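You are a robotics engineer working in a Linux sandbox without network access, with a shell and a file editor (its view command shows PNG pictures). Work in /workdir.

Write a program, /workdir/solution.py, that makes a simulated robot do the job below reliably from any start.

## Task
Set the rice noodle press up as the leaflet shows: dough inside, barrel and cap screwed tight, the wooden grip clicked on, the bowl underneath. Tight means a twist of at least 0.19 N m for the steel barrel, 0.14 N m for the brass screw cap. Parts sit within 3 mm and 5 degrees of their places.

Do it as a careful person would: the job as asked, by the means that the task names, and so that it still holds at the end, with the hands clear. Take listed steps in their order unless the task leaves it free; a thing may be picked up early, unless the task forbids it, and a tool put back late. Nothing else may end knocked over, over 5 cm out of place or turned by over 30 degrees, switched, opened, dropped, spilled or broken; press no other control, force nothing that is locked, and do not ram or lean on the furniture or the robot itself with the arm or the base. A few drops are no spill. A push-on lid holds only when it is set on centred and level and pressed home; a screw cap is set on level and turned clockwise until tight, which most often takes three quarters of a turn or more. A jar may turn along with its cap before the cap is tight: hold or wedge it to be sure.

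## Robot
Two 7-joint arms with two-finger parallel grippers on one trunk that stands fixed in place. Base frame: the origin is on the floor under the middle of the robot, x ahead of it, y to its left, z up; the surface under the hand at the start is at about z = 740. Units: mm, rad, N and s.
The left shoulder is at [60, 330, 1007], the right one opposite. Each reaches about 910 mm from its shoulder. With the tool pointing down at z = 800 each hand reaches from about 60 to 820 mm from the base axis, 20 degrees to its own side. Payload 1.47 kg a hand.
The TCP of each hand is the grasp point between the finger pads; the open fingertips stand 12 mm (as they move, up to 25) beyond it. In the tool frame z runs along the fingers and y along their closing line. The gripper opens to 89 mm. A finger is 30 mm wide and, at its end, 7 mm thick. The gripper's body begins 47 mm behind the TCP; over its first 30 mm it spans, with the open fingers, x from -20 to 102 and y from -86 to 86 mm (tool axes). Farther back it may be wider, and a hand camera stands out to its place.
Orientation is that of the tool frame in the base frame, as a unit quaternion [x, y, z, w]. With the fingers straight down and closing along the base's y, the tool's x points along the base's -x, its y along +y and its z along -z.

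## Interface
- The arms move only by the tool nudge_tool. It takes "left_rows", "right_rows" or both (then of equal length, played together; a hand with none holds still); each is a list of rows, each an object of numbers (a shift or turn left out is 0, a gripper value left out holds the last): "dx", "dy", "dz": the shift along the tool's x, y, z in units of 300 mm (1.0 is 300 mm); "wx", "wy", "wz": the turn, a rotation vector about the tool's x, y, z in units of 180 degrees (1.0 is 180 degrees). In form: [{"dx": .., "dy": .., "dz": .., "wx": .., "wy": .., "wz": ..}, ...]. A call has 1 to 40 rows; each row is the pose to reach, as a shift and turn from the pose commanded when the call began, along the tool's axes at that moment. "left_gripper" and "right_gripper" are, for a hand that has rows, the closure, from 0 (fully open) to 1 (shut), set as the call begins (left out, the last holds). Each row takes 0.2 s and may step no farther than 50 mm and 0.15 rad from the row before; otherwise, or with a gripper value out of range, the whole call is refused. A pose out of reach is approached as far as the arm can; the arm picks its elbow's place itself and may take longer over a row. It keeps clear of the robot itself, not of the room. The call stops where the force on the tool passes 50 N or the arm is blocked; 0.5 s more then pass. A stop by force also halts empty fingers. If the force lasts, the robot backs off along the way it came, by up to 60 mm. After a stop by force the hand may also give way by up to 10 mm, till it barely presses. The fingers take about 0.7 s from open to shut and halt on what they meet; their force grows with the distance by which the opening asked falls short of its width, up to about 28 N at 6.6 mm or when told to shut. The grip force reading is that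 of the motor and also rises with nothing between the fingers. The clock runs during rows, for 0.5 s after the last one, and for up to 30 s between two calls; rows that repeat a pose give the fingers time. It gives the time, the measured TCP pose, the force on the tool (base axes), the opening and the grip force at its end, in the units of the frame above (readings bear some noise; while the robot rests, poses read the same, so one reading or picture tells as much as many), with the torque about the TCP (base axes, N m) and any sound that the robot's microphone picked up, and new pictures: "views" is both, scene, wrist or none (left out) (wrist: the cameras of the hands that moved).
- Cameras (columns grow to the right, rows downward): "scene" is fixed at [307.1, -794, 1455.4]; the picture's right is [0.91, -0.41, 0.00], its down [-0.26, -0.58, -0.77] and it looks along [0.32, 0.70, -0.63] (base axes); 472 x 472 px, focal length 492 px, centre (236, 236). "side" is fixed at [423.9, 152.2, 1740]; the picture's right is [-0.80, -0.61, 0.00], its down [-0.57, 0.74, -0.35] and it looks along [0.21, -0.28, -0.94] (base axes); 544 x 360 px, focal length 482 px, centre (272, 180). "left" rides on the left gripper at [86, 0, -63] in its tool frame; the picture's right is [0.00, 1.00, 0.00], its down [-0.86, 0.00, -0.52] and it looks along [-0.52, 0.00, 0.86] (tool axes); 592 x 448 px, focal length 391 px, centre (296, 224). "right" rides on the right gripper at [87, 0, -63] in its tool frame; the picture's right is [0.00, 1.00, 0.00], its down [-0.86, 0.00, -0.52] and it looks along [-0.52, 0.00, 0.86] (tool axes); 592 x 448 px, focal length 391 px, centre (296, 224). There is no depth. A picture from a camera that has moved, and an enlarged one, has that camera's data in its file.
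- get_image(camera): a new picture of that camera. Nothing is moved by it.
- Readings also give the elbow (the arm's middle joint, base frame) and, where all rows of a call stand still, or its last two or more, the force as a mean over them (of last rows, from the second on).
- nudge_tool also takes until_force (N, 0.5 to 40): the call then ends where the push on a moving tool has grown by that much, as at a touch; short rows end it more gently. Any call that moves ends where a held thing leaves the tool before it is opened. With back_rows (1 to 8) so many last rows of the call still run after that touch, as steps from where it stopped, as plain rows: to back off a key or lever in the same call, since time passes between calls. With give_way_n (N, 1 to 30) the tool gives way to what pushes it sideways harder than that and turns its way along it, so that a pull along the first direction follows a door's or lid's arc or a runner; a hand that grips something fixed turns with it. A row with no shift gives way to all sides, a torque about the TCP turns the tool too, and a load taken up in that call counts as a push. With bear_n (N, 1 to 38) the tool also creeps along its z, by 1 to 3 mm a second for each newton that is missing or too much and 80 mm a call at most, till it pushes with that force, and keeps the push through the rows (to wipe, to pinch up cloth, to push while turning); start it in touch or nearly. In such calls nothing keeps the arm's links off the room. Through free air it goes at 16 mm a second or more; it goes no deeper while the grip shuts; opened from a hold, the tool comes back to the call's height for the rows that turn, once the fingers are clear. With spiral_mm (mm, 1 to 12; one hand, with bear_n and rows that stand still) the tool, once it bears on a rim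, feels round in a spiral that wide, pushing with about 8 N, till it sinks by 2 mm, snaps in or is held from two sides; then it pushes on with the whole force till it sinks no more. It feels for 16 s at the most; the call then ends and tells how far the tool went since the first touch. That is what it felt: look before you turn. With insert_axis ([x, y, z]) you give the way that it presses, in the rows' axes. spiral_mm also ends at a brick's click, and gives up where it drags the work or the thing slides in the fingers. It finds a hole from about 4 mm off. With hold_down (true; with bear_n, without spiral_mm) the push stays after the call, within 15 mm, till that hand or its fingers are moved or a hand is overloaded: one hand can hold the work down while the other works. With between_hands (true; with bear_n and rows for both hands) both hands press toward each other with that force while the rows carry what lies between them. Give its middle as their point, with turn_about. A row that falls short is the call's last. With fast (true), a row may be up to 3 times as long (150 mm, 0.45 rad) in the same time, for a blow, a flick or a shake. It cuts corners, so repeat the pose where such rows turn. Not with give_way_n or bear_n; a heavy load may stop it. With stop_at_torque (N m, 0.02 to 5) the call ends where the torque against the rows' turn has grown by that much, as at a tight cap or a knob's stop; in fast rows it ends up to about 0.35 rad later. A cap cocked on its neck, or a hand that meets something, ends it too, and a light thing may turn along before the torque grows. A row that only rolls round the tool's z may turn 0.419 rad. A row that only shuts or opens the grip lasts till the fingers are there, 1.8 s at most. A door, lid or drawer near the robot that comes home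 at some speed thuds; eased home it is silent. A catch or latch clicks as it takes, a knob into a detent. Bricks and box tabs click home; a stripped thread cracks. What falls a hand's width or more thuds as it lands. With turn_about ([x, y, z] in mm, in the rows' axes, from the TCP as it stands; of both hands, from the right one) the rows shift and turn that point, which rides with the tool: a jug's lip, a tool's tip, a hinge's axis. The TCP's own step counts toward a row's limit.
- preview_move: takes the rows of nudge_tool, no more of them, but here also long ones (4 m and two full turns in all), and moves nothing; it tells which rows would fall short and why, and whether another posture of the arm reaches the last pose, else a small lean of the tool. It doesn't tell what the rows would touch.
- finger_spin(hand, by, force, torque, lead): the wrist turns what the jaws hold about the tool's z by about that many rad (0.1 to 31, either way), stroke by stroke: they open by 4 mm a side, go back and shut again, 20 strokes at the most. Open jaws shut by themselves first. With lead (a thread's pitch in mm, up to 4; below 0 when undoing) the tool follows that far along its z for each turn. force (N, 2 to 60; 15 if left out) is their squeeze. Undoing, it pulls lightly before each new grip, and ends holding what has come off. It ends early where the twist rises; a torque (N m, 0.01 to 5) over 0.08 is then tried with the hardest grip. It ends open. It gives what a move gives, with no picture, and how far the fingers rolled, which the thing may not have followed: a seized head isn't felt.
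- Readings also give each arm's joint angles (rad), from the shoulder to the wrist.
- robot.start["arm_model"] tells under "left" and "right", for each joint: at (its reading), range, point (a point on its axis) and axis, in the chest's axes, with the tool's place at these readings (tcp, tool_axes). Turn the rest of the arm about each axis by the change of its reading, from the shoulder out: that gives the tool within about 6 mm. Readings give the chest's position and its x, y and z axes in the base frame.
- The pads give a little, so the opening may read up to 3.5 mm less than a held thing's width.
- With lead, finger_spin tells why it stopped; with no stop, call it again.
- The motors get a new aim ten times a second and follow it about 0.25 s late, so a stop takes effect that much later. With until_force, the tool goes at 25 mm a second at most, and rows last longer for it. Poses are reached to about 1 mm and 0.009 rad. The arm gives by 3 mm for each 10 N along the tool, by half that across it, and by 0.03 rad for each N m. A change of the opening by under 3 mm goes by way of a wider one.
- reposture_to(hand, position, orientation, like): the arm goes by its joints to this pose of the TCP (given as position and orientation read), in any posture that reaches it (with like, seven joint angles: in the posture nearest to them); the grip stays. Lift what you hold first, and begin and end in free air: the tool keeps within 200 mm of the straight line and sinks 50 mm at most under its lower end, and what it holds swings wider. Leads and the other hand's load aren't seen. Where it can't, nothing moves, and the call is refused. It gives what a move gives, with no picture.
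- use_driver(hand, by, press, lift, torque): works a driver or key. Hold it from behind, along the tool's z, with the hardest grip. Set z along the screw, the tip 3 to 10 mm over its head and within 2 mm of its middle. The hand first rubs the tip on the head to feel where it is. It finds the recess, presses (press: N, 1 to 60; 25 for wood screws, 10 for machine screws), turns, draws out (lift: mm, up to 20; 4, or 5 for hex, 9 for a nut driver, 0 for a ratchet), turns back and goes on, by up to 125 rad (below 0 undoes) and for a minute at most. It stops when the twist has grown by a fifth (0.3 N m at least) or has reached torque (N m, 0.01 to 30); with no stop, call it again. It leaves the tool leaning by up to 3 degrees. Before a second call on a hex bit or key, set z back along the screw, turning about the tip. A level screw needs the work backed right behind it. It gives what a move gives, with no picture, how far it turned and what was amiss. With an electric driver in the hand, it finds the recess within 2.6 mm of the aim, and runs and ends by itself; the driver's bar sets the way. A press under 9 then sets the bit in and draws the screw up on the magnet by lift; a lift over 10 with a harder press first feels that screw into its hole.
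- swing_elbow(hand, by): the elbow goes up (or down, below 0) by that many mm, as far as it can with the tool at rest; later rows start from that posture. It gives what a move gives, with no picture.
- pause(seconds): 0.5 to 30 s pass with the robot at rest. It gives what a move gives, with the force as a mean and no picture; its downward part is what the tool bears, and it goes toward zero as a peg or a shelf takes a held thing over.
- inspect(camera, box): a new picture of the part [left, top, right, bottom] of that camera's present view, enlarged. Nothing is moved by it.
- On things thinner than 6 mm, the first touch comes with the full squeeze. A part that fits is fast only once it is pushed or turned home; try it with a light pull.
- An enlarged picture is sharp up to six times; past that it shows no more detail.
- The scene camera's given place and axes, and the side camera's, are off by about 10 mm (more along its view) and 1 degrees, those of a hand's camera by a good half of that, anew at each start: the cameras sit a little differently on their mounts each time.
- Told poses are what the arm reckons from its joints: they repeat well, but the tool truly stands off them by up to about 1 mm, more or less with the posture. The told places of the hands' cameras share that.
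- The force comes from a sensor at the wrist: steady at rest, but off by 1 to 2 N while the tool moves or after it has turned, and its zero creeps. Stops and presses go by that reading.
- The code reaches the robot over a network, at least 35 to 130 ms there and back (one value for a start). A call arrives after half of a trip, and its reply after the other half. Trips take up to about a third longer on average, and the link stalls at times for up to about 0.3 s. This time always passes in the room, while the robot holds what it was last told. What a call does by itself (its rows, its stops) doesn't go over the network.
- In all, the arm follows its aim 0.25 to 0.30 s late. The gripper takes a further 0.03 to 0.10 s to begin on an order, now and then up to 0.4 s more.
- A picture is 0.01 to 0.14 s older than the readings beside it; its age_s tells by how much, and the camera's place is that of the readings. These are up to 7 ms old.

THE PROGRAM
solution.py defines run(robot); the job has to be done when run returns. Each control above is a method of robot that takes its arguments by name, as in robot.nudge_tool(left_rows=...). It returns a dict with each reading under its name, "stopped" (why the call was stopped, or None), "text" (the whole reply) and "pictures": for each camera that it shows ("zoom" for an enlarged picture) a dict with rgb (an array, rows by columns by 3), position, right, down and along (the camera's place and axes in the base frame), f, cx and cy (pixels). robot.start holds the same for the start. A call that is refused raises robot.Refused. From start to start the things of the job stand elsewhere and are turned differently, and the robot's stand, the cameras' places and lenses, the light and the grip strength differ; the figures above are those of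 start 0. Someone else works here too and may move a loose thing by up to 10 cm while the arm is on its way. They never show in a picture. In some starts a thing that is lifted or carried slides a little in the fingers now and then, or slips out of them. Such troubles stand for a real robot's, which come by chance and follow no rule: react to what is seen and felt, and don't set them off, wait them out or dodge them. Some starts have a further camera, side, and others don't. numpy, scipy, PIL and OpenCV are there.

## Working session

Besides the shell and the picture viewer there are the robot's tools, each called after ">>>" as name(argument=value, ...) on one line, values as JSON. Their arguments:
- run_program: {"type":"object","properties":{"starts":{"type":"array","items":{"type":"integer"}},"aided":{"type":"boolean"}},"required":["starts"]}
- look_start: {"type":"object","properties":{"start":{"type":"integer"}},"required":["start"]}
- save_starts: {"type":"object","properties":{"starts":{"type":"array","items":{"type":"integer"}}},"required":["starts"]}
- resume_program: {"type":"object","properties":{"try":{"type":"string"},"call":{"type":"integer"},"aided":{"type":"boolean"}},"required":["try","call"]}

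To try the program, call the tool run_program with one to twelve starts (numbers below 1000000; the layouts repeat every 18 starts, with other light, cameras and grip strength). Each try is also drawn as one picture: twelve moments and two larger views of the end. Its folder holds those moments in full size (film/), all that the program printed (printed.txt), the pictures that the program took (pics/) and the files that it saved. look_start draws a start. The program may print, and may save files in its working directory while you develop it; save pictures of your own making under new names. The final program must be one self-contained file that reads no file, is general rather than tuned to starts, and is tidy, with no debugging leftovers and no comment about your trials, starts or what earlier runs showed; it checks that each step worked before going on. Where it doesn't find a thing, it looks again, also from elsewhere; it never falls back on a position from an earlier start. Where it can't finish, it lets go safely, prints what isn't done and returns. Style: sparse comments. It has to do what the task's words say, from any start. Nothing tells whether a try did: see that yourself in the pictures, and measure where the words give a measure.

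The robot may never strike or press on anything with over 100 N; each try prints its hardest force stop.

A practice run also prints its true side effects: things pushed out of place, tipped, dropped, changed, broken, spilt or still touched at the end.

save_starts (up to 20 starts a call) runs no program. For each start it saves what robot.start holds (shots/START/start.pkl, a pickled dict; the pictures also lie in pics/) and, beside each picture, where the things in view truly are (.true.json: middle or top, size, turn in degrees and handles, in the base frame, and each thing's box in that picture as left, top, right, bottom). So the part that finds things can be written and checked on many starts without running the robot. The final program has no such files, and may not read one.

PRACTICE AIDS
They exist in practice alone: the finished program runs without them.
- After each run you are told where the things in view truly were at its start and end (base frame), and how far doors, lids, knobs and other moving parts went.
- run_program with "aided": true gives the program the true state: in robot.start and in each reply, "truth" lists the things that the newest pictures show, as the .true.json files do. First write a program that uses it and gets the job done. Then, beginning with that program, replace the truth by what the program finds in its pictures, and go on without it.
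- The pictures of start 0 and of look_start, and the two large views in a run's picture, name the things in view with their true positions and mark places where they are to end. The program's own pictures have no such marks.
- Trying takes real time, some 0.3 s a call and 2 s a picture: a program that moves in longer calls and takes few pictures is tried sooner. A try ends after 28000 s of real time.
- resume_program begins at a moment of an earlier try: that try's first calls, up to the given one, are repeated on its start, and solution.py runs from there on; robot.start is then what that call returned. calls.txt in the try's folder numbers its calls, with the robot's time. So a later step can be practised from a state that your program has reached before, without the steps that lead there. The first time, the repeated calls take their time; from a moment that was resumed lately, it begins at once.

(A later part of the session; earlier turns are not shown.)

```bash
cd /workdir; cat dev/p3_view.py dev/p4_things.py
```

```text
class View:
    """A hand camera's picture, seen through that camera's calibration."""

    def __init__(self, picture, arm):
        self.arm = arm
        self.rgb = picture['rgb'].astype(np.float32)
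        self.told = np.array(picture['position'], float), np.column_stack(
            [picture['right'], picture['down'], picture['along']])
        self.f = picture['f']
        self.centre = np.array([picture['cx'], picture['cy']]) - 0.5
        self.size = np.array(self.rgb.shape[1::-1])
        self.tool = arm.measured()
        self.opening = arm.opening
        self.logs = np.log(cv2.GaussianBlur(self.rgb, (0, 0), 0.8) + 8)

    def pose(self, mount=None):
        mount = self.arm.mount if mount is None else mount
        eye, axes = self.told
        return eye + axes @ mount[:3], axes @ turn(mount[3:])

    @property
    def eye(self):
        return self.pose()[0]

    def project(self, points, mount=None):
        eye, axes = self.pose(mount)
        d = (points - eye) @ axes
        return self.centre + self.f * d[..., :2] / np.maximum(d[..., 2:], 1)

    def scale(self, point):
        """Pixels per mm."""
        return self.f / norm(point - self.eye)

    def inside(self, pixels):
        return ((pixels > 1) & (pixels < self.size - 2)).all(-1)

    def sample(self, image, pixels):
        flat = pixels.reshape(-1, 1, 2).astype(np.float32)
        out = [cv2.remap(image, flat[i:i + 30000], None, cv2.INTER_LINEAR, borderMode=cv2.BORDER_REPLICATE)
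               for i in range(0, len(flat), 30000)]
        return np.concatenate(out).reshape(pixels.shape[:-1] + image.shape[2:])

    def normals(self, points, tangents):
        pixels = self.project(points)
        along = unit(self.project(points + 0.2 * tangents) - pixels)
        return pixels, along[..., ::-1] * [1, -1]

    def tones(self):
        """Brightness, redness and yellowness of each pixel, against the table's."""
        r, g, b = np.moveaxis(self.logs - self.arm.table_colour, -1, 0)
        return np.dstack([g, r - g, g - b]).astype(np.float32)

    def skins(self):
        """How much each pixel looks pale, brass, red and blue."""
        light, red, yellow = np.moveaxis(self.tones, -1, 0)
        brass, blue = ramp(yellow, 0.22, 0.45), ramp(yellow, -0.32, -0.52)
        pale = ramp(red + 0.5 * yellow, -0.04, -0.18) * ramp(red, -0.32, -0.22) * (1 - blue) * ramp(light, -1.3, -0.8)
        return np.dstack([pale, brass, ramp(red, 0.06, 0.19) * (1 - brass), blue]).astype(np.float32)

    def table(self):
        """A mask of the table with what is on it."""
        wood = (abs(self.tones[..., 1:]) < [0.06, 0.12]).all(-1).astype(np.uint8)
        wood = cv2.morphologyEx(wood, cv2.MORPH_OPEN, np.ones((9, 9), np.uint8))
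        return cv2.fillConvexPoly(wood, cv2.convexHull(cv2.findNonZero(wood)), 1) if wood.any() else wood

    def sees(self, points):
        """Whether each point is in the picture and not behind a finger or the bridge."""
        clear = self.inside(self.project(points))
        gap, tip = self.opening / 2, fingertip(self.opening)
        for side in (1, -1):
            clear &= past_box(self.eye, points, *self.tool, (-16, side * (gap + 0.5), -50), (16, side * (gap + 17), tip + 1))
        return clear if self.arm.stand is None else clear & past_bridge(self.eye, points, self.arm.stand)


def past_box(eye, points, origin, axes, low, high):
    """Whether the line of sight to each point misses a box."""
    start, ray = (points - origin) @ axes, (eye - points) @ axes + 1e-9
    a, b = (low - start) / ray, (high - start) / ray
    return np.maximum(np.minimum(a, b).max(-1), 0) > np.minimum(np.maximum(a, b).min(-1), 1)


def past_bridge(eye, points, place):
    x, y = BRIDGE[0] + 2, BRIDGE[1] + 2
    return past_box(eye, points, np.r_[place[:2], 0], turn_z(place[2]), (-x, -y, BRIDGE_UNDER - 2), (x, y, BRIDGE_TOP))


def stand_edges(place, eye):
    """Points of the bridge's outline as seen from the eye, with tangents and outward directions."""
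    local = turn_z(-place[2]) @ (eye - [*place[:2], 0])
    points, outward = [], []
    for axis, side in itertools.product((0, 1), (1, -1)):
        out = np.eye(3)[axis] * side
        z = BRIDGE_UNDER if local @ out > BRIDGE[axis] else BRIDGE_TOP
        for s in np.linspace(-0.93, 0.93, (40, 20)[axis]):
            points.append(out * BRIDGE[axis] + np.eye(3)[1 - axis] * s * BRIDGE[1 - axis] + UP * z)
            outward.append(out)
    for out in heading(np.linspace(0, 2 * math.pi, 30, endpoint=False)):
        points.append(out * OUTLET + UP * (BRIDGE_UNDER if local @ out < OUTLET else BRIDGE_TOP))
        outward.append(-out)
    return np.array(points), np.cross(UP, outward), np.array(outward)


def from_stand(place, points):
    return points @ turn_z(place[2]).T + [*place[:2], 0]


def stand_marks(view, place, reach):
    """Where the green of the bridge ends, within reach (mm) of where it should."""
    points, tangents, outward = stand_edges(place, view.eye)
    world, axes = from_stand(place, points), turn_z(place[2]).T
    pixels, normal = view.normals(world, tangents @ axes)
    normal *= np.sign(((view.project(world + outward @ axes) - pixels) * normal).sum(1))[:, None]
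    span = reach * view.scale(world.mean(0)) + 2
    steps = np.arange(-span, span, 0.25)
    track = pixels[:, None] + steps[:, None] * normal[:, None]
    balanced = view.rgb / np.exp(view.arm.table_colour)
    profile = view.sample(balanced[..., 0] - 0.75 * balanced[..., 1], track)
    rise = gaussian_filter1d(profile, 3, axis=1, order=1)
    best = rise.argmax(1)
    good = ((best > 2) & (best < len(steps) - 3) & view.inside(track).all(1)
            & (profile.min(1) < -0.01) & (profile[:, -1] > 0.05))
    return points[good], (pixels + steps[best][:, None] * normal)[good], normal[good]


def fit_stand(views, place, reaches, calibrate):
    """The stand's x, y and yaw; with calibrate, also the mount of the views' camera."""
    arm = views[0].arm

    def misses(x):
        mount = x[3:] if calibrate else None
        gaps = [((v.project(from_stand(x[:3], p), mount) - u) * n).sum(1) / v.scale(np.r_[x[:2], BRIDGE_TOP])
                for v, (p, u, n) in zip(views, marks)]
        return np.concatenate(gaps + [x[3:6] / 40, x[6:] * 25, (x[:3] - start) / 100])

    start = np.array(place, float)
    for reach in reaches:
        marks = [stand_marks(v, place, reach) for v in views]
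        x = np.r_[place, arm.mount] if calibrate else place
        found = least_squares(misses, x, loss='cauchy', f_scale=max(0.2, reach / 6), x_scale='jac')
        place = found.x[:3]
        if calibrate:
            arm.mount = found.x[3:]
    return place, int((abs(found.fun) < 0.8).sum()) / len(views)


def find_stand(views, spots):
    """The best of the spots for a green bridge with a steel collar; with its yaw and score."""
    def greenness(view, points):
        pixels = view.project(points)
        green = (view.tones[..., 1] < -0.28) & (view.tones[..., 2] > -0.55)
        return np.where(view.inside(pixels), view.sample(green.astype(np.float32), pixels), 0.4)

    around = heading(np.linspace(0, 2 * math.pi, 12, endpoint=False))
    deck = lattice((-26, 26), np.linspace(-74, 74, 7), (BRIDGE_TOP,))
    beside = lattice((-44, 44), (-50, -25, 0, 25, 50), (BRIDGE_TOP,))
    best = (-9, None)
    for view in views:
        at = np.c_[spots, np.zeros(len(spots))][:, None]
        collar = (greenness(view, at + around * 31 + UP * BRIDGE_TOP).mean(1)
                  - greenness(view, at + around * 6 + UP * BRIDGE_TOP).mean(1))
        for k in np.argsort(-collar)[:12]:
            yaws = np.linspace(-math.pi / 2, math.pi / 2, 46)
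            shapes = [np.array([from_stand([*spots[k], a], s) for a in yaws]) for s in (deck, beside)]
            score = collar[k] + greenness(view, shapes[0]).mean(1) - greenness(view, shapes[1]).mean(1)
            if score.max() > best[0]:
                best = (float(score.max()), np.r_[spots[k], yaws[score.argmax()]])
    return best[1], best[0]


PALE, BRASS, RED, BLUE, MIRROR = range(5)


class Shape:
    """A turned part: its section as (radius, height) corners, anticlockwise, and the skin of each face."""

    def __init__(self, section, skins, ring=None, patch=None, creases=()):
        self.corners = np.array(section, float)
        self.skins = np.broadcast_to(skins, len(section))
        self.ring, self.patch, self.creases = ring, patch, creases
        self.radius, self.height = self.corners.max(0)
        self.runs = np.roll(self.corners, -1, 0) - self.corners
        self.normals = unit(self.runs[:, ::-1] * [1, -1])
        self.solid = np.zeros((int(self.height * 4) + 9, int(self.radius * 4) + 9), np.uint8)
        cv2.fillPoly(self.solid, [np.int32(self.corners * 4 + [0, 4])], 1)
        self.solid = cv2.erode(self.solid, np.ones((3, 3), np.uint8))

    def contour(self, eye):
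        """The edges that an eye in the part's frame sees: points, tangents, ways into the face, skins."""
        around = heading(np.linspace(0, 2 * math.pi, 48, endpoint=False))
        found = []
        for k, (r, z) in enumerate(self.corners):
            (nr, nz), (dr, dz) = self.normals[k], self.runs[k]
            facing = [(around @ eye - r) * self.normals[j, 0] + (eye[2] - z) * self.normals[j, 1] > 0 for j in (k - 1, k)]
            for j, own, other, way in ((k - 1, *facing, -1), (k, *facing[::-1], 1)):
                marked = self.skins[k] != self.skins[k - 1] and self.skins[j] != MIRROR
                edge = own & (~other | marked)
                out = around[edge & (np.arange(48) % (1 if r > 10 else 3) == 0) & (r > 0)]
                into = unit(self.runs[j]) * way
                found.append((out * r + UP * z, np.cross(UP, out), out * into[0] + UP * into[1], self.skins[j]))
            if k in self.creases:
                out = around[facing[0] & facing[1]]
                found.append((out * r + UP * z, np.cross(UP, out), -out, MIRROR))
            cosine = (r * nr - (eye[2] - z) * nz) / (nr * norm(eye[:2]) + 1e-9)
            if abs(cosine) < 1 and nr > 0 and abs(dz) > 6:
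                along = (np.arange(int(abs(dz) / 4)) + 0.5)[:, None] / int(abs(dz) / 4)
                for side in (1, -1):
                    out = heading(math.atan2(eye[1], eye[0]) + side * math.acos(cosine))
                    points = out * (r + dr * along) + UP * (z + dz * along)
                    found.append((points, points * 0 + unit(out * dr + UP * dz), points * 0 - out, self.skins[k]))
        points, tangents, inward = (np.concatenate([f[i] for f in found]) for i in range(3))
        skins = np.concatenate([np.full(len(f[0]), f[3]) for f in found])
        rays = points[:, None] + unit(eye - points)[:, None] * np.r_[np.geomspace(1, 12, 12), 15:110:2.5][:, None]
        rows = np.clip(rays[..., 2] * 4 + 4.5, 0, self.solid.shape[0] - 1).astype(int)
        columns = np.clip(np.hypot(rays[..., 0], rays[..., 1]) * 4 + 0.5, 0, self.solid.shape[1] - 1).astype(int)
        free = ~self.solid[rows, columns].any(1)
        return points[free], tangents[free], inward[free], skins[free]


# A standing part is noticed by a ring (skin, inner and outer radius, height), a fallen one by a patch
# (skin, radius, height).
SHAPES = {
    'disc': Shape([(0, 0), (19.5, 0), (21, 1.5), (21, 14.5), (19.5, 16), (0, 16)], BRASS,
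                  (BRASS, 0, 21, 12), (BRASS, 19, 8), creases=(1, 2, 3, 4)),
    'barrel': Shape([(26.5, 0), (29.8, 0), (29.8, 12), (25, 12), (25, 94), (24, 95), (23, 95), (22, 94), (22, 9), (26.5, 9)],
                    [PALE, MIRROR, PALE, MIRROR, PALE, PALE, PALE, MIRROR, MIRROR, MIRROR],
                    (PALE, 21.5, 25.5, 95), (PALE, 27, 47)),
    'dough': Shape([(0, 0), (15, 0), (18, 3), (18, 42), (15, 45), (0, 45)], PALE, (PALE, 0, 20, 24), (PALE, 20, 22)),
    'plunger': Shape([(0, 0), (19, 0), (21, 2), (21, 10), (6, 10), (6, 83), (4.5, 85), (0, 85)],
                     [PALE] * 4 + [MIRROR, PALE, PALE, MIRROR], (PALE, 0, 21, 8), (PALE, 17, 6)),
    'cap': Shape([(26, 0), (29, 0), (29, 20), (7, 20), (7, 17), (10.5, 13), (26, 13)], BRASS,
                 (BRASS, 7, 29, 16), (BRASS, 26, 10), creases=(0, 1, 2, 3, 5)),
    'grip': Shape([(7.5, 0), (15, 0), (15, 13), (24, 19.5), (23.3, 31), (12.5, 37), (0, 38), (0, 12), (7.5, 12)], RED,
                  (RED, 0, 24, 25), (RED, 22, 22), creases=(0, 1)),
    'bowl': Shape([(0, 0), (27, 0), (44, 20), (49, 30), (51, 44), (53.5, 44), (53.5, 47), (50, 47), (50, 44),
                   (46, 44), (40, 22), (24, 6), (0, 6)], [PALE] * 4 + [BLUE] * 4 + [PALE] * 5,
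                  (BLUE, 49, 54, 46), (PALE, 46, 28)),
    'plate': Shape([(0, 0), (45, 0), (45, 5), (0, 5)], BLUE, (BLUE, 0, 45, 4), (BLUE, 45, 3)),
    'collar': Shape([(0, 0), (28, 0), (28, 8), (0, 8)], PALE),
}
# Lying steel mirrors the ceiling instead of the table.
LYING = {
    'barrel': Shape(SHAPES['barrel'].corners, [PALE] * 7 + [MIRROR] * 3),
    'plunger': Shape(SHAPES['plunger'].corners, PALE),
}
EITHER_WAY_UP = ('disc', 'dough')


@dataclass
class Thing:
    """A part by the middle of its underside and its axis; score tells how well pictures bear that out."""
    name: str
    foot: np.ndarray
    axis: np.ndarray
    score: float = 0.0
    merit: float = 0.0

    @property
    def shape(self):
        return LYING[self.name] if self.name in LYING and abs(self.axis[2]) < 0.6 else SHAPES[self.name]

    @property
    def frame(self):
        return turn(swing(UP, self.axis + [1e-7, 0, 0]))

    @property
    def middle(self):
        return self.at(self.shape.height / 2)

    @property
    def lean(self):
        return angle(UP, self.axis)

    @property
    def top(self):
        return self.middle[2] + self.extent(UP)

    @property
    def bottom(self):
        return self.middle[2] - self.extent(-UP)

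    @property
    def standing(self):
        """Whether it is upright on the table, or on the plate."""
        return self.lean < 0.01 and self.foot[2] < TABLE + 7

    def at(self, height):
        return self.foot + self.axis * height

    def extent(self, direction):
        """How far it reaches from its middle in that direction."""
        along = self.axis @ direction
        return (self.shape.corners @ [norm(self.axis - along * direction), along]).max() - along * self.shape.height / 2

    def hull(self):
        """Points of the cylinder that encloses it."""
        ring = np.r_[heading(YAWS[::3]) * self.shape.radius, [[0, 0, 0]]] @ self.frame.T
        return np.r_[self.foot + ring, self.at(self.shape.height) + ring]

    def outline(self, view):
        return self.foot + self.shape.contour((view.eye - self.foot) @ self.frame)[0] @ self.frame.T

    def shown_by(self, view):
        return view.sees(self.outline(view)).mean() > 0.5

    def reversed(self):
        return replace(self, foot=self.at(self.shape.height), axis=-self.axis)

    def moved(self, twist):
        axis = turn(twist[3:]) @ self.axis
        return replace(self, foot=self.middle + twist[:3] - axis * self.shape.height / 2, axis=axis)


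def resting(name, spot, axis):
    """The part with that axis on the table, its middle over the spot."""
    thing = Thing(name, spot - axis * SHAPES[name].height / 2, axis)
    return replace(thing, foot=thing.foot + UP * (TABLE - thing.bottom))


def shifts(*vectors):
    return [np.r_[v, 0, 0, 0] for v in vectors]


def turns(*vectors):
    return [np.r_[0, 0, 0, v] for v in vectors]


def sliding(reach):
    return shifts([reach, 0, 0], [0, reach, 0])


def shifting(reach):
    return shifts(*np.eye(3) * reach)


def evidence(view, thing, twists, blur):
    """Edge strength across each outline point, and how far each twist moves the point there."""
    frame = thing.frame
    points, tangents, inward, skins = thing.shape.contour((view.eye - thing.foot) @ frame)
    points, tangents, inward = thing.foot + points @ frame.T, tangents @ frame.T, inward @ frame.T
    seen = view.sees(points)
    if seen.sum() <= 0.3 * len(seen):
        return None
    points, tangents, inward, skins = points[seen], tangents[seen], inward[seen], skins[seen]
    pixels, normal = view.normals(points, tangents)
    normal *= np.sign(((pixels - view.project(points + 0.2 * inward)) * normal).sum(1))[:, None]
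    motion = np.array([((view.project(points + 0.01 * (t[:3] + np.cross(t[3:], points - thing.middle))) - pixels)
                        * normal).sum(1) * 200 for t in twists])
    span = int(abs(motion).sum(0).max()) + 12
    track = pixels[:, None] + normal[:, None] * (np.arange(-span, span + 1) / 2)[:, None]
    own = view.sample(view.skins, track)[np.arange(len(skins)), :, skins % MIRROR] * (skins != MIRROR)[:, None]
    contrast = np.clip(-gaussian_filter1d(own, 2, axis=1, order=1) * 7, 0, 1.2)
    slope = gaussian_filter1d(view.sample(view.tones, track), 1.5, axis=1, order=1) * [1, 3, 2]
    strength = contrast + 0.6 * np.tanh(np.linalg.norm(slope, axis=-1) * 8)
    width = int(np.linalg.norm(motion, axis=0).mean() * blur / 2) * 2 + 1
    return maximum_filter1d(strength, width, axis=1), motion, contrast[skins != MIRROR, span - 2:span + 3].max(1)


def fit(views, thing, twists, levels=5, stiffness=0.01):
    """Moves the thing by up to the twists, coarse to fine, till its outline lies on the pictures' edges."""
    twists = np.array(twists)
    steps = {1: 9, 2: 9, 3: 7}.get(len(twists), 5)
    grid = lattice(*[np.linspace(-1, 1, steps)] * len(twists))
    total = np.zeros(len(twists))
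    for level in range(levels + 1):
        size = 0.5 ** level
        found = [e for e in (evidence(v, thing, twists * size, 1.6 / (steps - 1)) for v in views) if e]
        if not found:
            return replace(thing, score=0.0, merit=0.0)
        if level < levels:
            merit = 0
            for strength, motion, _ in found:
                at = grid @ motion + strength.shape[1] // 2
                low, rows = at.astype(int), np.arange(len(strength))
                merit = merit + (strength[rows, low] * (1 + low - at) + strength[rows, low + 1] * (at - low)).sum(1)
            merit = merit / sum(len(e[0]) for e in found) - stiffness * ((total + grid * size) ** 2).sum(1)
            step = grid[merit.argmax()] * size
            total += step
            thing = thing.moved(step @ twists)
    contrasts = np.concatenate([e[2] for e in found])
    explained = sum(len(e[0]) for e in found) * (merit.max() - 0.2) / len(views)
    return replace(thing, merit=explained, score=float(np.minimum(contrasts * 1.5, 1).sum() / max(len(contrasts), 1)))


def sightings(views, name, low, high):
    """Spots on the table where a picture shows the part's ring."""
    skin, inner, outer, z = SHAPES[name].ring
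    xs, ys = np.arange(low[0], high[0], 2.0), np.arange(low[1], high[1], 2.0)
    grid = lattice(xs, ys, [TABLE + z]).reshape(len(xs), len(ys), 3)
    r = np.hypot(*np.meshgrid(*[np.arange(-32, 33) * 2.0] * 2))
    ring = (r >= inner) & (r <= outer)
    rest = ~ring & (r >= inner - 6) & (r <= outer + 6)
    kernel = (ring / ring.sum() - rest / rest.sum()).astype(np.float32)
    spots = []
    for view in views:
        pixels = view.project(grid)
        match = cv2.filter2D(view.sample(view.skins[..., skin].copy(), pixels), -1, kernel) * view.inside(pixels)
        peaks = (match == maximum_filter(match, 15)) & (match > 0.15)
        spots += zip(match[peaks], grid[peaks] - UP * z)
    chosen = []
    for _, spot in sorted(spots, key=lambda s: -s[0]):
        if all(norm(spot - other) > 20 for other in chosen):
            chosen.append(spot)
    return chosen[:6]


def patches(views, name, low, high, others):
    """Places in space where the pictures show a patch of the part's skin that is none of the other things."""
    skin, radius, _ = SHAPES[name].patch
    axes = np.arange(low[0], high[0], 6), np.arange(low[1], high[1], 6), TABLE + np.arange(10, 270, 10)
    grid = lattice(*axes)
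    votes, voters = np.zeros((2, len(grid)))
    for view in views:
        image = view.skins[..., skin] * view.table()
        for outline in others(view, skin):
            cv2.fillConvexPoly(image, cv2.convexHull(np.int32(view.project(outline).clip(-9999, 9999))), 0)
        size = radius * view.f / (view.eye[2] - TABLE - 30)
        image = cv2.GaussianBlur(image, (0, 0), size * 0.5) - cv2.GaussianBlur(image, (0, 0), size * 1.3)
        near = np.nonzero(view.inside(view.project(grid)))[0]
        seen = near[view.sees(grid[near])]
        if len(seen):
            votes[seen] += view.sample(image, view.project(grid[seen]))
            voters[seen] += 1
    match = (votes / (voters + 1) - 0.0002 * (grid[:, 2] - TABLE)).reshape([len(a) for a in axes])
    peaks = ((match == maximum_filter(match, 7)) & (match > 0.04)).ravel()
    return list(grid[peaks][np.argsort(-match.ravel()[peaks])])


def any_pose(views, name, spot):
    """The part as it best explains the pictures, with its patch near the spot."""
    k = np.arange(38 if name in EITHER_WAY_UP else 70)
    z = 1 - k / 34.5
    axes = heading(k * 2.39996) * np.sqrt(1 - z ** 2)[:, None] + z[:, None] * UP
    _, radius, height = SHAPES[name].patch

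    def best(things, count):
        return sorted(things, key=lambda t: (t.bottom < TABLE - 12, -t.merit))[:count]

    found = [fit(views, Thing(name, spot - a * height, a), shifting(5 + radius / 3), 1) for a in axes]
    for count, size, levels in ((3, 8, 3), (1, 5, 5)):
        found = [t for way in (1, -1) for t in best([t for t in found if (t.axis[2] > 0) == (way > 0)], count)]
        found = [fit(views, t, shifting(size) + turns(*t.frame.T[:2] * size / 27), levels) for t in found]
    thing = best(found, 1)[0]
    if name in EITHER_WAY_UP and thing.axis[2] < 0:
        thing = thing.reversed()
    if thing.lean < 0.2:
        upright = fit(views, replace(thing, foot=thing.middle - UP * thing.shape.height / 2, axis=UP), shifting(3))
        if thing.lean < 0.07 or upright.merit > 0.92 * thing.merit:
            return upright
    return thing


def dough_offset(view, shoulder):
    """How far off the barrel's axis the dough's dark top shows against the bore."""
    offsets, light = lattice(*[np.arange(-5, 5.1, 0.25)] * 2, [0]), view.tones[..., 0].copy()
    inside, outside = (view.sample(light, view.project(shoulder + offsets[:, None] + r * heading(YAWS)))
                       for r in SHAPES['dough'].radius + np.array([-0.6, 0.6]))
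    return offsets[np.tanh((outside - inside) * 4).mean(1).argmax()]


def find_leaflet(views):
    """The two ends of the leaflet's lower edge, or None."""
    xs, ys = np.arange(500, 1100, 3.0), np.arange(-650, 650, 3.0)
    grid = lattice(xs, ys, [TABLE]).reshape(len(xs), len(ys), 3)
    edge = []
    for view in views:
        seen = view.sees(grid)
        paper = (view.sample(view.skins[..., PALE].copy(), view.project(grid)) > 0.7) & seen
        paper = cv2.morphologyEx(paper.astype(np.uint8), cv2.MORPH_OPEN, np.ones((3, 3), np.uint8))
        _, labels, boxes, _ = cv2.connectedComponentsWithStats(paper)
        for k in np.nonzero(boxes[1:, cv2.CC_STAT_WIDTH] * 3 > 140)[0] + 1:
            columns = np.nonzero((labels == k).any(0))[0]
            rows = (labels == k).argmax(0)[columns]
            edge += list(grid[rows, columns, :2][seen[rows - 3, columns]])
    if len(edge) < 40:
        return None
    edge = np.array(edge)
    lines = []
    for a in np.arange(-0.7, 0.7, 0.01):
        depth = edge @ heading(a)[:2]
        counts, levels = np.histogram(depth, np.arange(depth.min(), depth.max() + 9, 4))
        lines.append((counts.max(), a, levels[counts.argmax()] + 2))
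    _, a, level = max(lines)
    edge = edge[abs(edge @ heading(a)[:2] - level) < 5]
    return edge[edge[:, 1].argmin()], edge[edge[:, 1].argmax()]
```

```bash
cd /workdir; cat dev/p5_room.py
```

```text
@dataclass
class Fitting:
    """How a part is held, and the heights of its underside at the press.

    Held from above, the fingertips are at the height tips over its underside. Held aslant, the pads
    are at its waist; the second waist is for fingers that come from its underside.
    """
    width: float
    tips: float
    waists: tuple
    entry: float
    seat: float
    rim: float = 0.0
    twist: float = 0.0
    lying: float = math.pi / 2


FITTINGS = {
    'disc': Fitting(42, 5.5, (10.5,), entry=COLLAR_TOP, seat=BRIDGE_TOP, rim=COLLAR_TOP),
    'barrel': Fitting(50, 62, (60, 38), entry=BRIDGE_TOP + 16, seat=BRIDGE_TOP + 7, twist=0.40, lying=1.62),
    'dough': Fitting(36, 28, (26,), entry=BRIDGE_TOP + 96, seat=BRIDGE_TOP + 16, rim=BRIDGE_TOP + 96),
    'plunger': Fitting(12, 50, (30,), entry=BRIDGE_TOP + 96, seat=BRIDGE_TOP + 61, lying=1.78),
    'cap': Fitting(58, 4, (11, 9), entry=BRIDGE_TOP + 146, seat=BRIDGE_TOP + 90, twist=0.30),
    'grip': Fitting(48, 17, (23, 24), entry=BRIDGE_TOP + 146, seat=BRIDGE_TOP + 134),
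}
PITCH, THREAD = 3.0, 6.0
STEP = 5.0
FINE_TILTS = (0.0, 0.08, 0.16, 0.24, 0.32, 0.4)
WIDE_TILTS = (0.0, 0.12, 0.18) + tuple(way * t for way in (1, -1) for t in np.arange(0.24, 3.15, 0.12))


@dataclass
class Hold:
    """The tool's pose in the frame of the part that it holds."""
    name: str
    p: np.ndarray
    R: np.ndarray
    width: float
    opening: float
    risk: float = 0.0

    def pose(self, thing, yaw):
        frame = thing.frame @ turn_z(yaw)
        return thing.foot + frame @ self.p, frame @ self.R

    def thing(self, p, R):
        frame = R @ self.R.T
        return Thing(self.name, p - frame @ self.p, frame[:, 2])

    def as_seen(self, thing, p, R):
        """The hold on a thing seen there, which the closing fingers have centred between them."""
        if self.name != 'bowl':
            y = R[:, 1]
            axis = unit(thing.axis - (thing.axis @ y) * y)
            middle = thing.middle - ((thing.middle - p) @ y) * y
            thing = replace(thing, foot=middle - axis * thing.shape.height / 2, axis=axis)
        frame = R @ self.R.T
        frame = turn(swing(frame[:, 2], thing.axis)) @ frame
        return replace(self, p=frame.T @ (p - thing.foot), R=frame.T @ R)


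Plan = collections.namedtuple('Plan', 'cost arm hold start start_yaw goal goal_yaw')
Stroke = collections.namedtuple('Stroke', 'worth arm R entry start end exit drags')


def holds(name, tilts, spare=15):
    """Ways to hold the part, with the fingers tilted by so much against its axis."""
    if name == 'bowl':
        for side, tilt, flare in itertools.product((1, -1), tilts, (0.14, 0.5)):
            R = turn([0, flare, 0]) @ attitude(side * math.pi / 2, tilt)
            if abs(tilt) < 0.55:
                yield Hold(name, [50 - 14 * flare, 0, 29] - R[:, 2] * fingertip(6), R, 6, 15 + spare, 4 * flare)
        return
    fitting = FITTINGS[name]
    for tilt in tilts:
        R, waists = attitude(0, tilt), fitting.waists[int(abs(tilt) > 1.95):]
        if abs(tilt) < 0.45:
            places = [(UP * max(fitting.tips, 2 + 15 * math.sin(abs(tilt))), 0)]
        else:
            places = []
            for waist, (inset, risk) in itertools.product(waists[:1], ((11, 0.5), (6, 1.5))):
                # The fingers' corners have to clear the table both when the part stands and when it lies.
                headroom = waist if abs(tilt) < math.pi / 2 else SHAPES[name].height - waist
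                aside = np.clip((fitting.width / 2 - headroom) / 1.4, inset - 15, 15 - inset)
                aside *= np.clip(1.3 * math.sin(2 * tilt), -1, 1)
                places.append((UP * waist + inset * R[:, 2] + aside * R[:, 0], risk))
        for tips, risk in places:
            yield Hold(name, tips - R[:, 2] * fingertip(fitting.width), R, fitting.width, fitting.width + spare, risk)


def rise(p, R, level):
    """The shift between the fingers, as steep as may be, that takes their tips up to that level."""
    way = UP - R[2, 1] * R[:, 1]
    return way * max(level - (p + 20 * R[:, 2])[2], 0) / way[2]


@functools.lru_cache(None)
def hand_shape(opening, width):
    """Points in the tool's frame, each with a radius, that cover the hand."""
    gap, tip = opening / 2, max(fingertip(opening), fingertip(width))
    knuckle = np.array([55 + 0.37 * opening, -36 - 0.33 * opening])
    link = np.linspace([gap + 16, tip - 42], knuckle, 4)
    finger = [(16, y, z) for y in (gap, gap + 7) for z in (tip, tip - 13, tip - 26, tip - 40)]
    finger += [(9, gap + 14, tip - 10), (9, gap + 14, tip - 26)] + [(8, y, z) for y, z in link]
    points = [(x * share, y * side, z, 0) for x, y, z in finger for share in (-1, 0, 1) for side in (1, -1)]
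    for z, back, front, half in ((-46, -17, 27, 42), (-54, -21, 30, 52), (-72, -24, 32, 53), (-90, -27, 34, 53),
                                 (-110, -30, 36, 52), (-130, -34, 37, 50), (-150, -37, 38, 46)):
        rim = np.r_[lattice((back, front), np.linspace(4 - half, half - 4, 7)),
                    lattice(np.linspace(back + 4, front - 4, 3), (-half, half))]
        points += [(x, y, z, 0) for x, y in rim]
    for x, z, half in ((-43, -82, 18), (-56, -82, 18), (-56, -101, 18), (-56, -120, 18), (55, -103, 5),
                       (74, -77, 15), (87, -70, 15), (99, -65, 15), (111, -86, 15)):
        points += [(x, y, z, 0) for y in (-half, 0, half)]
    return np.array(points + [(0, 0, z, 48) for z in (-195, -220, -247)])


class Room:
    """What stands on the table, as upright blocks to keep the arms clear of."""

    def __init__(self):
        self.stand = None
        self.leaflet = None
        self.things = {}
        self.failed = []

    def from_press(self, point):
        """A point's place across and along the bridge."""
        return (point[:2] - self.stand[:2]) @ turn_z(self.stand[2])[:2, :2]

    def blocks(self, without=(), tower=COLLAR_TOP):
        """Rows of x, y, yaw, half length, half width, rounding, top and underside."""
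        rows = [(0,) * 8]
        if self.stand is not None:
            rows += [(*self.stand, *BRIDGE, 0, BRIDGE_TOP, BRIDGE_UNDER), (*self.stand, 0, 0, 30, tower, BRIDGE_UNDER)]
            for x, y, *size in ((0, 77, 34, 7, 0, BRIDGE_TOP), (0, 86, 54, 17, 0, TABLE + 9),
                                (44, 88, 0, 0, 8, TABLE + 14), (-44, 88, 0, 0, 8, TABLE + 14)):
                rows += [(*at[:2], self.stand[2], *size, 0) for at in from_stand(self.stand, lattice([x], [y, -y], [0]))]
        if self.leaflet is not None:
            a, b = self.leaflet
            yaw = math.atan2(b[0] - a[0], a[1] - b[1]) + math.pi
            for depth in np.arange(0, 135, 9):
                middle = (a + b) / 2 + heading(yaw)[:2] * (depth + 200) / 2
                rows.append((*middle, yaw, (200 - depth) / 2, norm(b - a) / 2, 0, TABLE + 2 * (depth + 9), 0))
        for name, t in self.things.items():
            if name not in without:
                rounding = t.shape.radius * abs(t.axis[2])
                rows.append((*t.middle[:2], math.atan2(t.axis[1], t.axis[0]), t.shape.height / 2 * math.sin(t.lean),
                             t.shape.radius - rounding, rounding, t.top, t.bottom))
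        return np.array(rows, float)

    def outlines(self, without, view, skin):
        """Outlines of the known things that have that skin."""
        known = [t for name, t in self.things.items() if name != without]
        known.append(Thing('collar', np.r_[self.stand[:2], BRIDGE_TOP], UP))
        found = [t.outline(view) for t in known if skin in t.shape.skins]
        if self.leaflet is not None:
            edge = np.c_[self.leaflet, [TABLE, TABLE]]
            found.append(np.r_[edge - [4, 0, 0], edge + [135, 0, 270]])
        return found

    @staticmethod
    def gaps(spheres, blocks):
        """How far each sphere is beside, above and below each block."""
        dx, dy = spheres[:, :1] - blocks[:, 0], spheres[:, 1:2] - blocks[:, 1]
        c, s = np.cos(blocks[:, 2]), np.sin(blocks[:, 2])
        beside = np.hypot(np.maximum(abs(dx * c + dy * s) - blocks[:, 3], 0),
                          np.maximum(abs(dy * c - dx * s) - blocks[:, 4], 0))
        z, radius = spheres[:, 2:3], spheres[:, 3:]
        return beside - blocks[:, 5] - radius, z - radius - blocks[:, 6], blocks[:, 7] - z - radius

    @staticmethod
    def body(arm, p, R, opening, width, hold=None):
        hand = hand_shape(round(opening), round(width))
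        wrist = arm.wrist(p, R)
        forearm = wrist + unit(arm.shoulder + 200 * UP - wrist) * np.arange(0, 200, 45)[:, None]
        spheres = [np.c_[p + hand[:, :3] @ R.T, hand[:, 3]], np.c_[forearm, np.full(len(forearm), 56)]]
        if hold:
            spheres.append(np.pad(hold.thing(p, R).hull(), ((0, 0), (0, 1))))
        return np.concatenate(spheres)

    def clearance(self, body, blocks, underneath=False):
        if (body[:, 2] - body[:, 3]).min() < TABLE + 1:
            return 0.0
        return np.max(self.gaps(body, blocks)[:3 if underneath else 2], 0).min()

    def strain(self, arm, p, R, hold, blocks, underneath=False):
        """How awkward or cramped a pose is; infinite if it will not do."""
        effort = arm.effort(p, R)
        if effort == math.inf:
            return effort
        clear = self.clearance(self.body(arm, p, R, hold.opening, hold.width), blocks, underneath)
        if clear < 2:
            return math.inf
        again = sum(a is arm and norm(p - q) < 25 and np.trace(R.T @ S) > 2.9 for a, q, S in self.failed)
        return effort + (max(14 - clear, 0) / 5) ** 2 + 10 * again

    def beside(self, point, without):
        blocks = self.blocks(without)
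        return self.gaps(np.r_[point, 0][None], blocks)[0][0], blocks[:, 6]

    def lowered(self, thing, most=math.inf):
        """The thing at rest on whatever is under its middle, if that is no farther than most."""
        beside, tops = self.beside(thing.middle, [thing.name])
        gap = thing.bottom - np.max(tops[(beside <= 0) & (tops < thing.middle[2])], initial=TABLE)
        return replace(thing, foot=thing.foot - gap * UP) if abs(gap) < most else thing

    def bears(self, thing):
        """Whether there is something for the thing to rest on."""
        beside, tops = self.beside(thing.middle, [thing.name])
        under = (beside < thing.shape.radius) & (tops > thing.bottom - 8) & (tops < thing.middle[2] + 5)
        return thing.bottom < TABLE + 8 or under.any()

    def way_out(self, thing, R):
        """The level shift that takes the thing from under the bridge."""
        across = heading(self.stand[2])
        x, y = self.from_press(thing.middle)
        side = -np.sign(R[:, 2] @ across) if abs(R[:, 2] @ across) > 0.6 else np.sign(x)
        overlap = BRIDGE[0] + 3 + thing.extent(-np.sign(x) * across) - abs(x)
        if overlap < 0 or abs(y) > BRIDGE[1] or thing.bottom > BRIDGE_UNDER - 30:
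            return np.zeros(3)
        return side * across * (BRIDGE[0] + 6 + thing.extent(-side * across) - side * x)

    def best_yaw(self, arm, hold, thing, blocks):
        options = [(math.inf, 0.0)]
        frame = thing.frame
        for yaw in YAWS + math.atan2(thing.axis[1], thing.axis[0]):
            if -(frame @ turn_z(yaw) @ hold.R)[2, 2] > math.cos(MOST_LEAN):
                p, R = hold.pose(thing, yaw)
                cost = arm.effort(p, R)
                if cost < math.inf:
                    out = self.way_out(thing, R)
                    cost = self.strain(arm, p + out, R, hold, blocks) + 4 * R[2, 1] ** 2
                    if out.any():
                        cost += self.strain(arm, p, R, hold, blocks, abs(out @ R[:, 1]) < 6)
                options.append((cost, yaw))
        return min(options)

    def plan(self, arms, thing, goals, tilts=WIDE_TILTS, gone=(), tower=COLLAR_TOP):
        """The easiest way to take the thing to one of the goals, or None."""
        here, there = self.blocks([thing.name, *gone], tower), self.blocks([thing.name, *gone])
        starts = [thing, thing.reversed()] if thing.name in EITHER_WAY_UP and not thing.standing else [thing]
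        best = Plan(math.inf, *[None] * 6)
        for spare in (15, 8) if goals else ():
            for start, arm, hold in itertools.product(starts, arms, holds(thing.name, tilts, spare)):
                picking, start_yaw = self.best_yaw(arm, hold, start, here)
                for rank, goal in enumerate(goals):
                    cost = picking + hold.risk + 0.3 * rank
                    if cost < best.cost:
                        placing, goal_yaw = self.best_yaw(arm, hold, goal, there)
                        if cost + 2 * placing < best.cost:
                            best = Plan(cost + 2 * placing, arm, hold, start, start_yaw, goal, goal_yaw)
            if best.arm:
                return best
        return None

    def passes(self, arm, p, R, blocks, underneath=True):
        """Whether the shut hand can be there."""
        return arm.effort(p, R) < math.inf and self.clearance(self.body(arm, p, R, 0, 0), blocks, underneath) > 2

    def mouth(self, arm, p, R, blocks):
        """The nearest place level with p from which the shut hand can go straight up; or None."""
        for back in np.arange(0, 130, 10):
            place = p - back * unit(R[:, 2] * [1, 1, 0])
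            if self.passes(arm, place, R, blocks, underneath=False):
                return place
            if not self.passes(arm, place, R, blocks):
                break
        return None

    def gains(self, thing, way, arms):
        """How much easier to get at the thing is after each step that it can slide that way."""
        blocks, hull = self.blocks([thing.name]), np.pad(thing.hull(), ((0, 0), (0, 1)))
        ease = []
        for shift in np.arange(0, 110, STEP)[:, None] * way:
            if len(ease) > 2 and np.max(self.gaps(hull + [*shift, 0], blocks), 0).min() < 1:
                break
            middle = thing.middle + shift
            beside, tops = self.beside(middle, [thing.name])
            far, off = min(norm(middle - arm.shoulder) for arm in arms), self.from_press(middle)
            ease.append(np.min(beside[tops > TABLE + 10], initial=70) - 0.2 * max(far - 600, 0)
                        + min(abs(off[0]), BRIDGE[0]) + 0.5 * min(norm(off), 170))
        return np.array(ease) - ease[0]

    def stroke(self, arms, thing):
        """The best stroke of the shut fingers to push a thing into the open, or drag it by its top; or None."""
        others, everything = self.blocks([thing.name]), self.blocks()
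        flat = thing.name != 'bowl' and abs(thing.axis[2]) > 0.97 and thing.top < BRIDGE_UNDER
        ways = [(way, self.gains(thing, way, arms)) for way in heading(YAWS[::3] + self.stand[2])]
        best = Stroke(1, *[None] * 7)
        for arm, yaw, lean, roll in itertools.product(arms, YAWS[::3], (0, 0.3, 0.6, 0.85, 1.09), np.arange(-3, 4) * 0.52):
            R = attitude(self.stand[2] + yaw, lean, roll)
            corners = lattice((-15, 15), (-7, 7), [fingertip(0)]) @ R.T
            toe, tip = corners[corners[:, 2] < corners[:, 2].min() + 3].mean(0), corners.mean(0)
            if arm.effort(thing.middle - tip, R) == math.inf:
                continue
            for (way, gains), edge in itertools.product(ways, (0, 0.5, 0.75) if flat else (0,)):
                if edge:
                    start = np.r_[thing.middle[:2], thing.top + 5] + edge * thing.shape.radius * way - toe
                    start += way * (not lean) * ((corners - tip) @ way).max() * edge
                else:
                    start = np.r_[(thing.middle - tip)[:2], TABLE + 3.5 - toe[2]]
                    start -= way * (thing.extent(-way) + STEP + ((corners - tip) @ way).max())
                cost = 20 * edge * thing.shape.height / thing.shape.radius
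                if gains.max() - cost < best.worth or not self.passes(arm, start, R, everything):
                    continue
                steps = 0
                while steps < gains.argmax() + (not edge) and self.passes(arm, start + STEP * (steps + 1) * way, R, others):
                    steps += 1
                cost += arm.effort(start, R) + 20 * sum(a is arm and norm(start - p) < 25 for a, p, _ in self.failed)
                worth, end = gains[max(steps - (not edge), 0)] - cost, start + STEP * steps * way
                if worth > best.worth:
                    entry, leave = self.mouth(arm, start, R, everything), self.mouth(arm, end, R, others)
                    if entry is not None and leave is not None:
                        best = Stroke(worth, arm, R, entry, start, end, leave, bool(edge))
        return best if best.arm else None

    def route(self, arm, p, R, opening, margin=18.0):
        """Poses that rise, pass over everything on the way, and come straight down at the goal.

        With a load the way may bend, if that keeps it lower.
        """
        attitude_at, turned = arm.blend(p, R)
        way = (p - arm.p) * [1, 1, 0]
        shares = np.linspace(0, 1, 2 + int(max(norm(way) / 20, turned / 0.1)))[:, None]
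        attitudes = [attitude_at(s) for s in shares[:, 0]]
        blocks = self.blocks([arm.hold.name] if arm.hold else [])
        floor = TABLE + (25 if arm.hold else 110)
        options = []
        for bend in (0, 0.15, -0.15, 0.3, -0.3) if arm.hold else (0,):
            points = arm.p + shares * (p - arm.p) + bend * np.sin(math.pi * shares) * np.cross(UP, way)
            for _ in range(2):
                for point, attitude_there in zip(points, attitudes):
                    body = self.body(arm, *arm.within_reach(point, attitude_there), opening, opening, arm.hold)
                    beside, above, _ = self.gaps(body, blocks)
                    point[2] += max(np.max(margin - above[beside < margin], initial=0), floor - body[:, 2].min())
                z = maximum_filter1d(points[:, 2], 3)
                points[:, 2] = np.minimum(np.maximum.accumulate(z), np.maximum.accumulate(z[::-1])[::-1])
            if not bend or all(arm.effort(*pose) < math.inf for pose in zip(points, attitudes)):
                options.append((points[:, 2].mean() + 40 * abs(bend), bend, points))
        return list(zip(min(options)[2], attitudes)) + [(p, R)]

    def free_spots(self, thing, arms):
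        """Places on the table with room all round and within easy reach, the nearest first."""
        size = max(thing.shape.radius, thing.shape.height / 2 * (not thing.standing))
        spots = lattice(np.arange(440, 700, 20), np.arange(-440, 441, 20), [TABLE])
        beside = self.gaps(np.c_[spots, np.full(len(spots), size)], self.blocks([thing.name]))[0].min(1)
        cost = np.maximum(75 - beside, 0) * 8 + np.linalg.norm(spots - thing.foot, axis=1)
        chosen = []
        for k in np.argsort(cost):
            near = any(380 < norm((spots[k] - arm.shoulder)[:2]) < 620 for arm in arms)
            if near and beside[k] > 25 and all(norm(spots[k] - other) > 70 for other in chosen):
                chosen.append(spots[k])
                yield spots[k]
```

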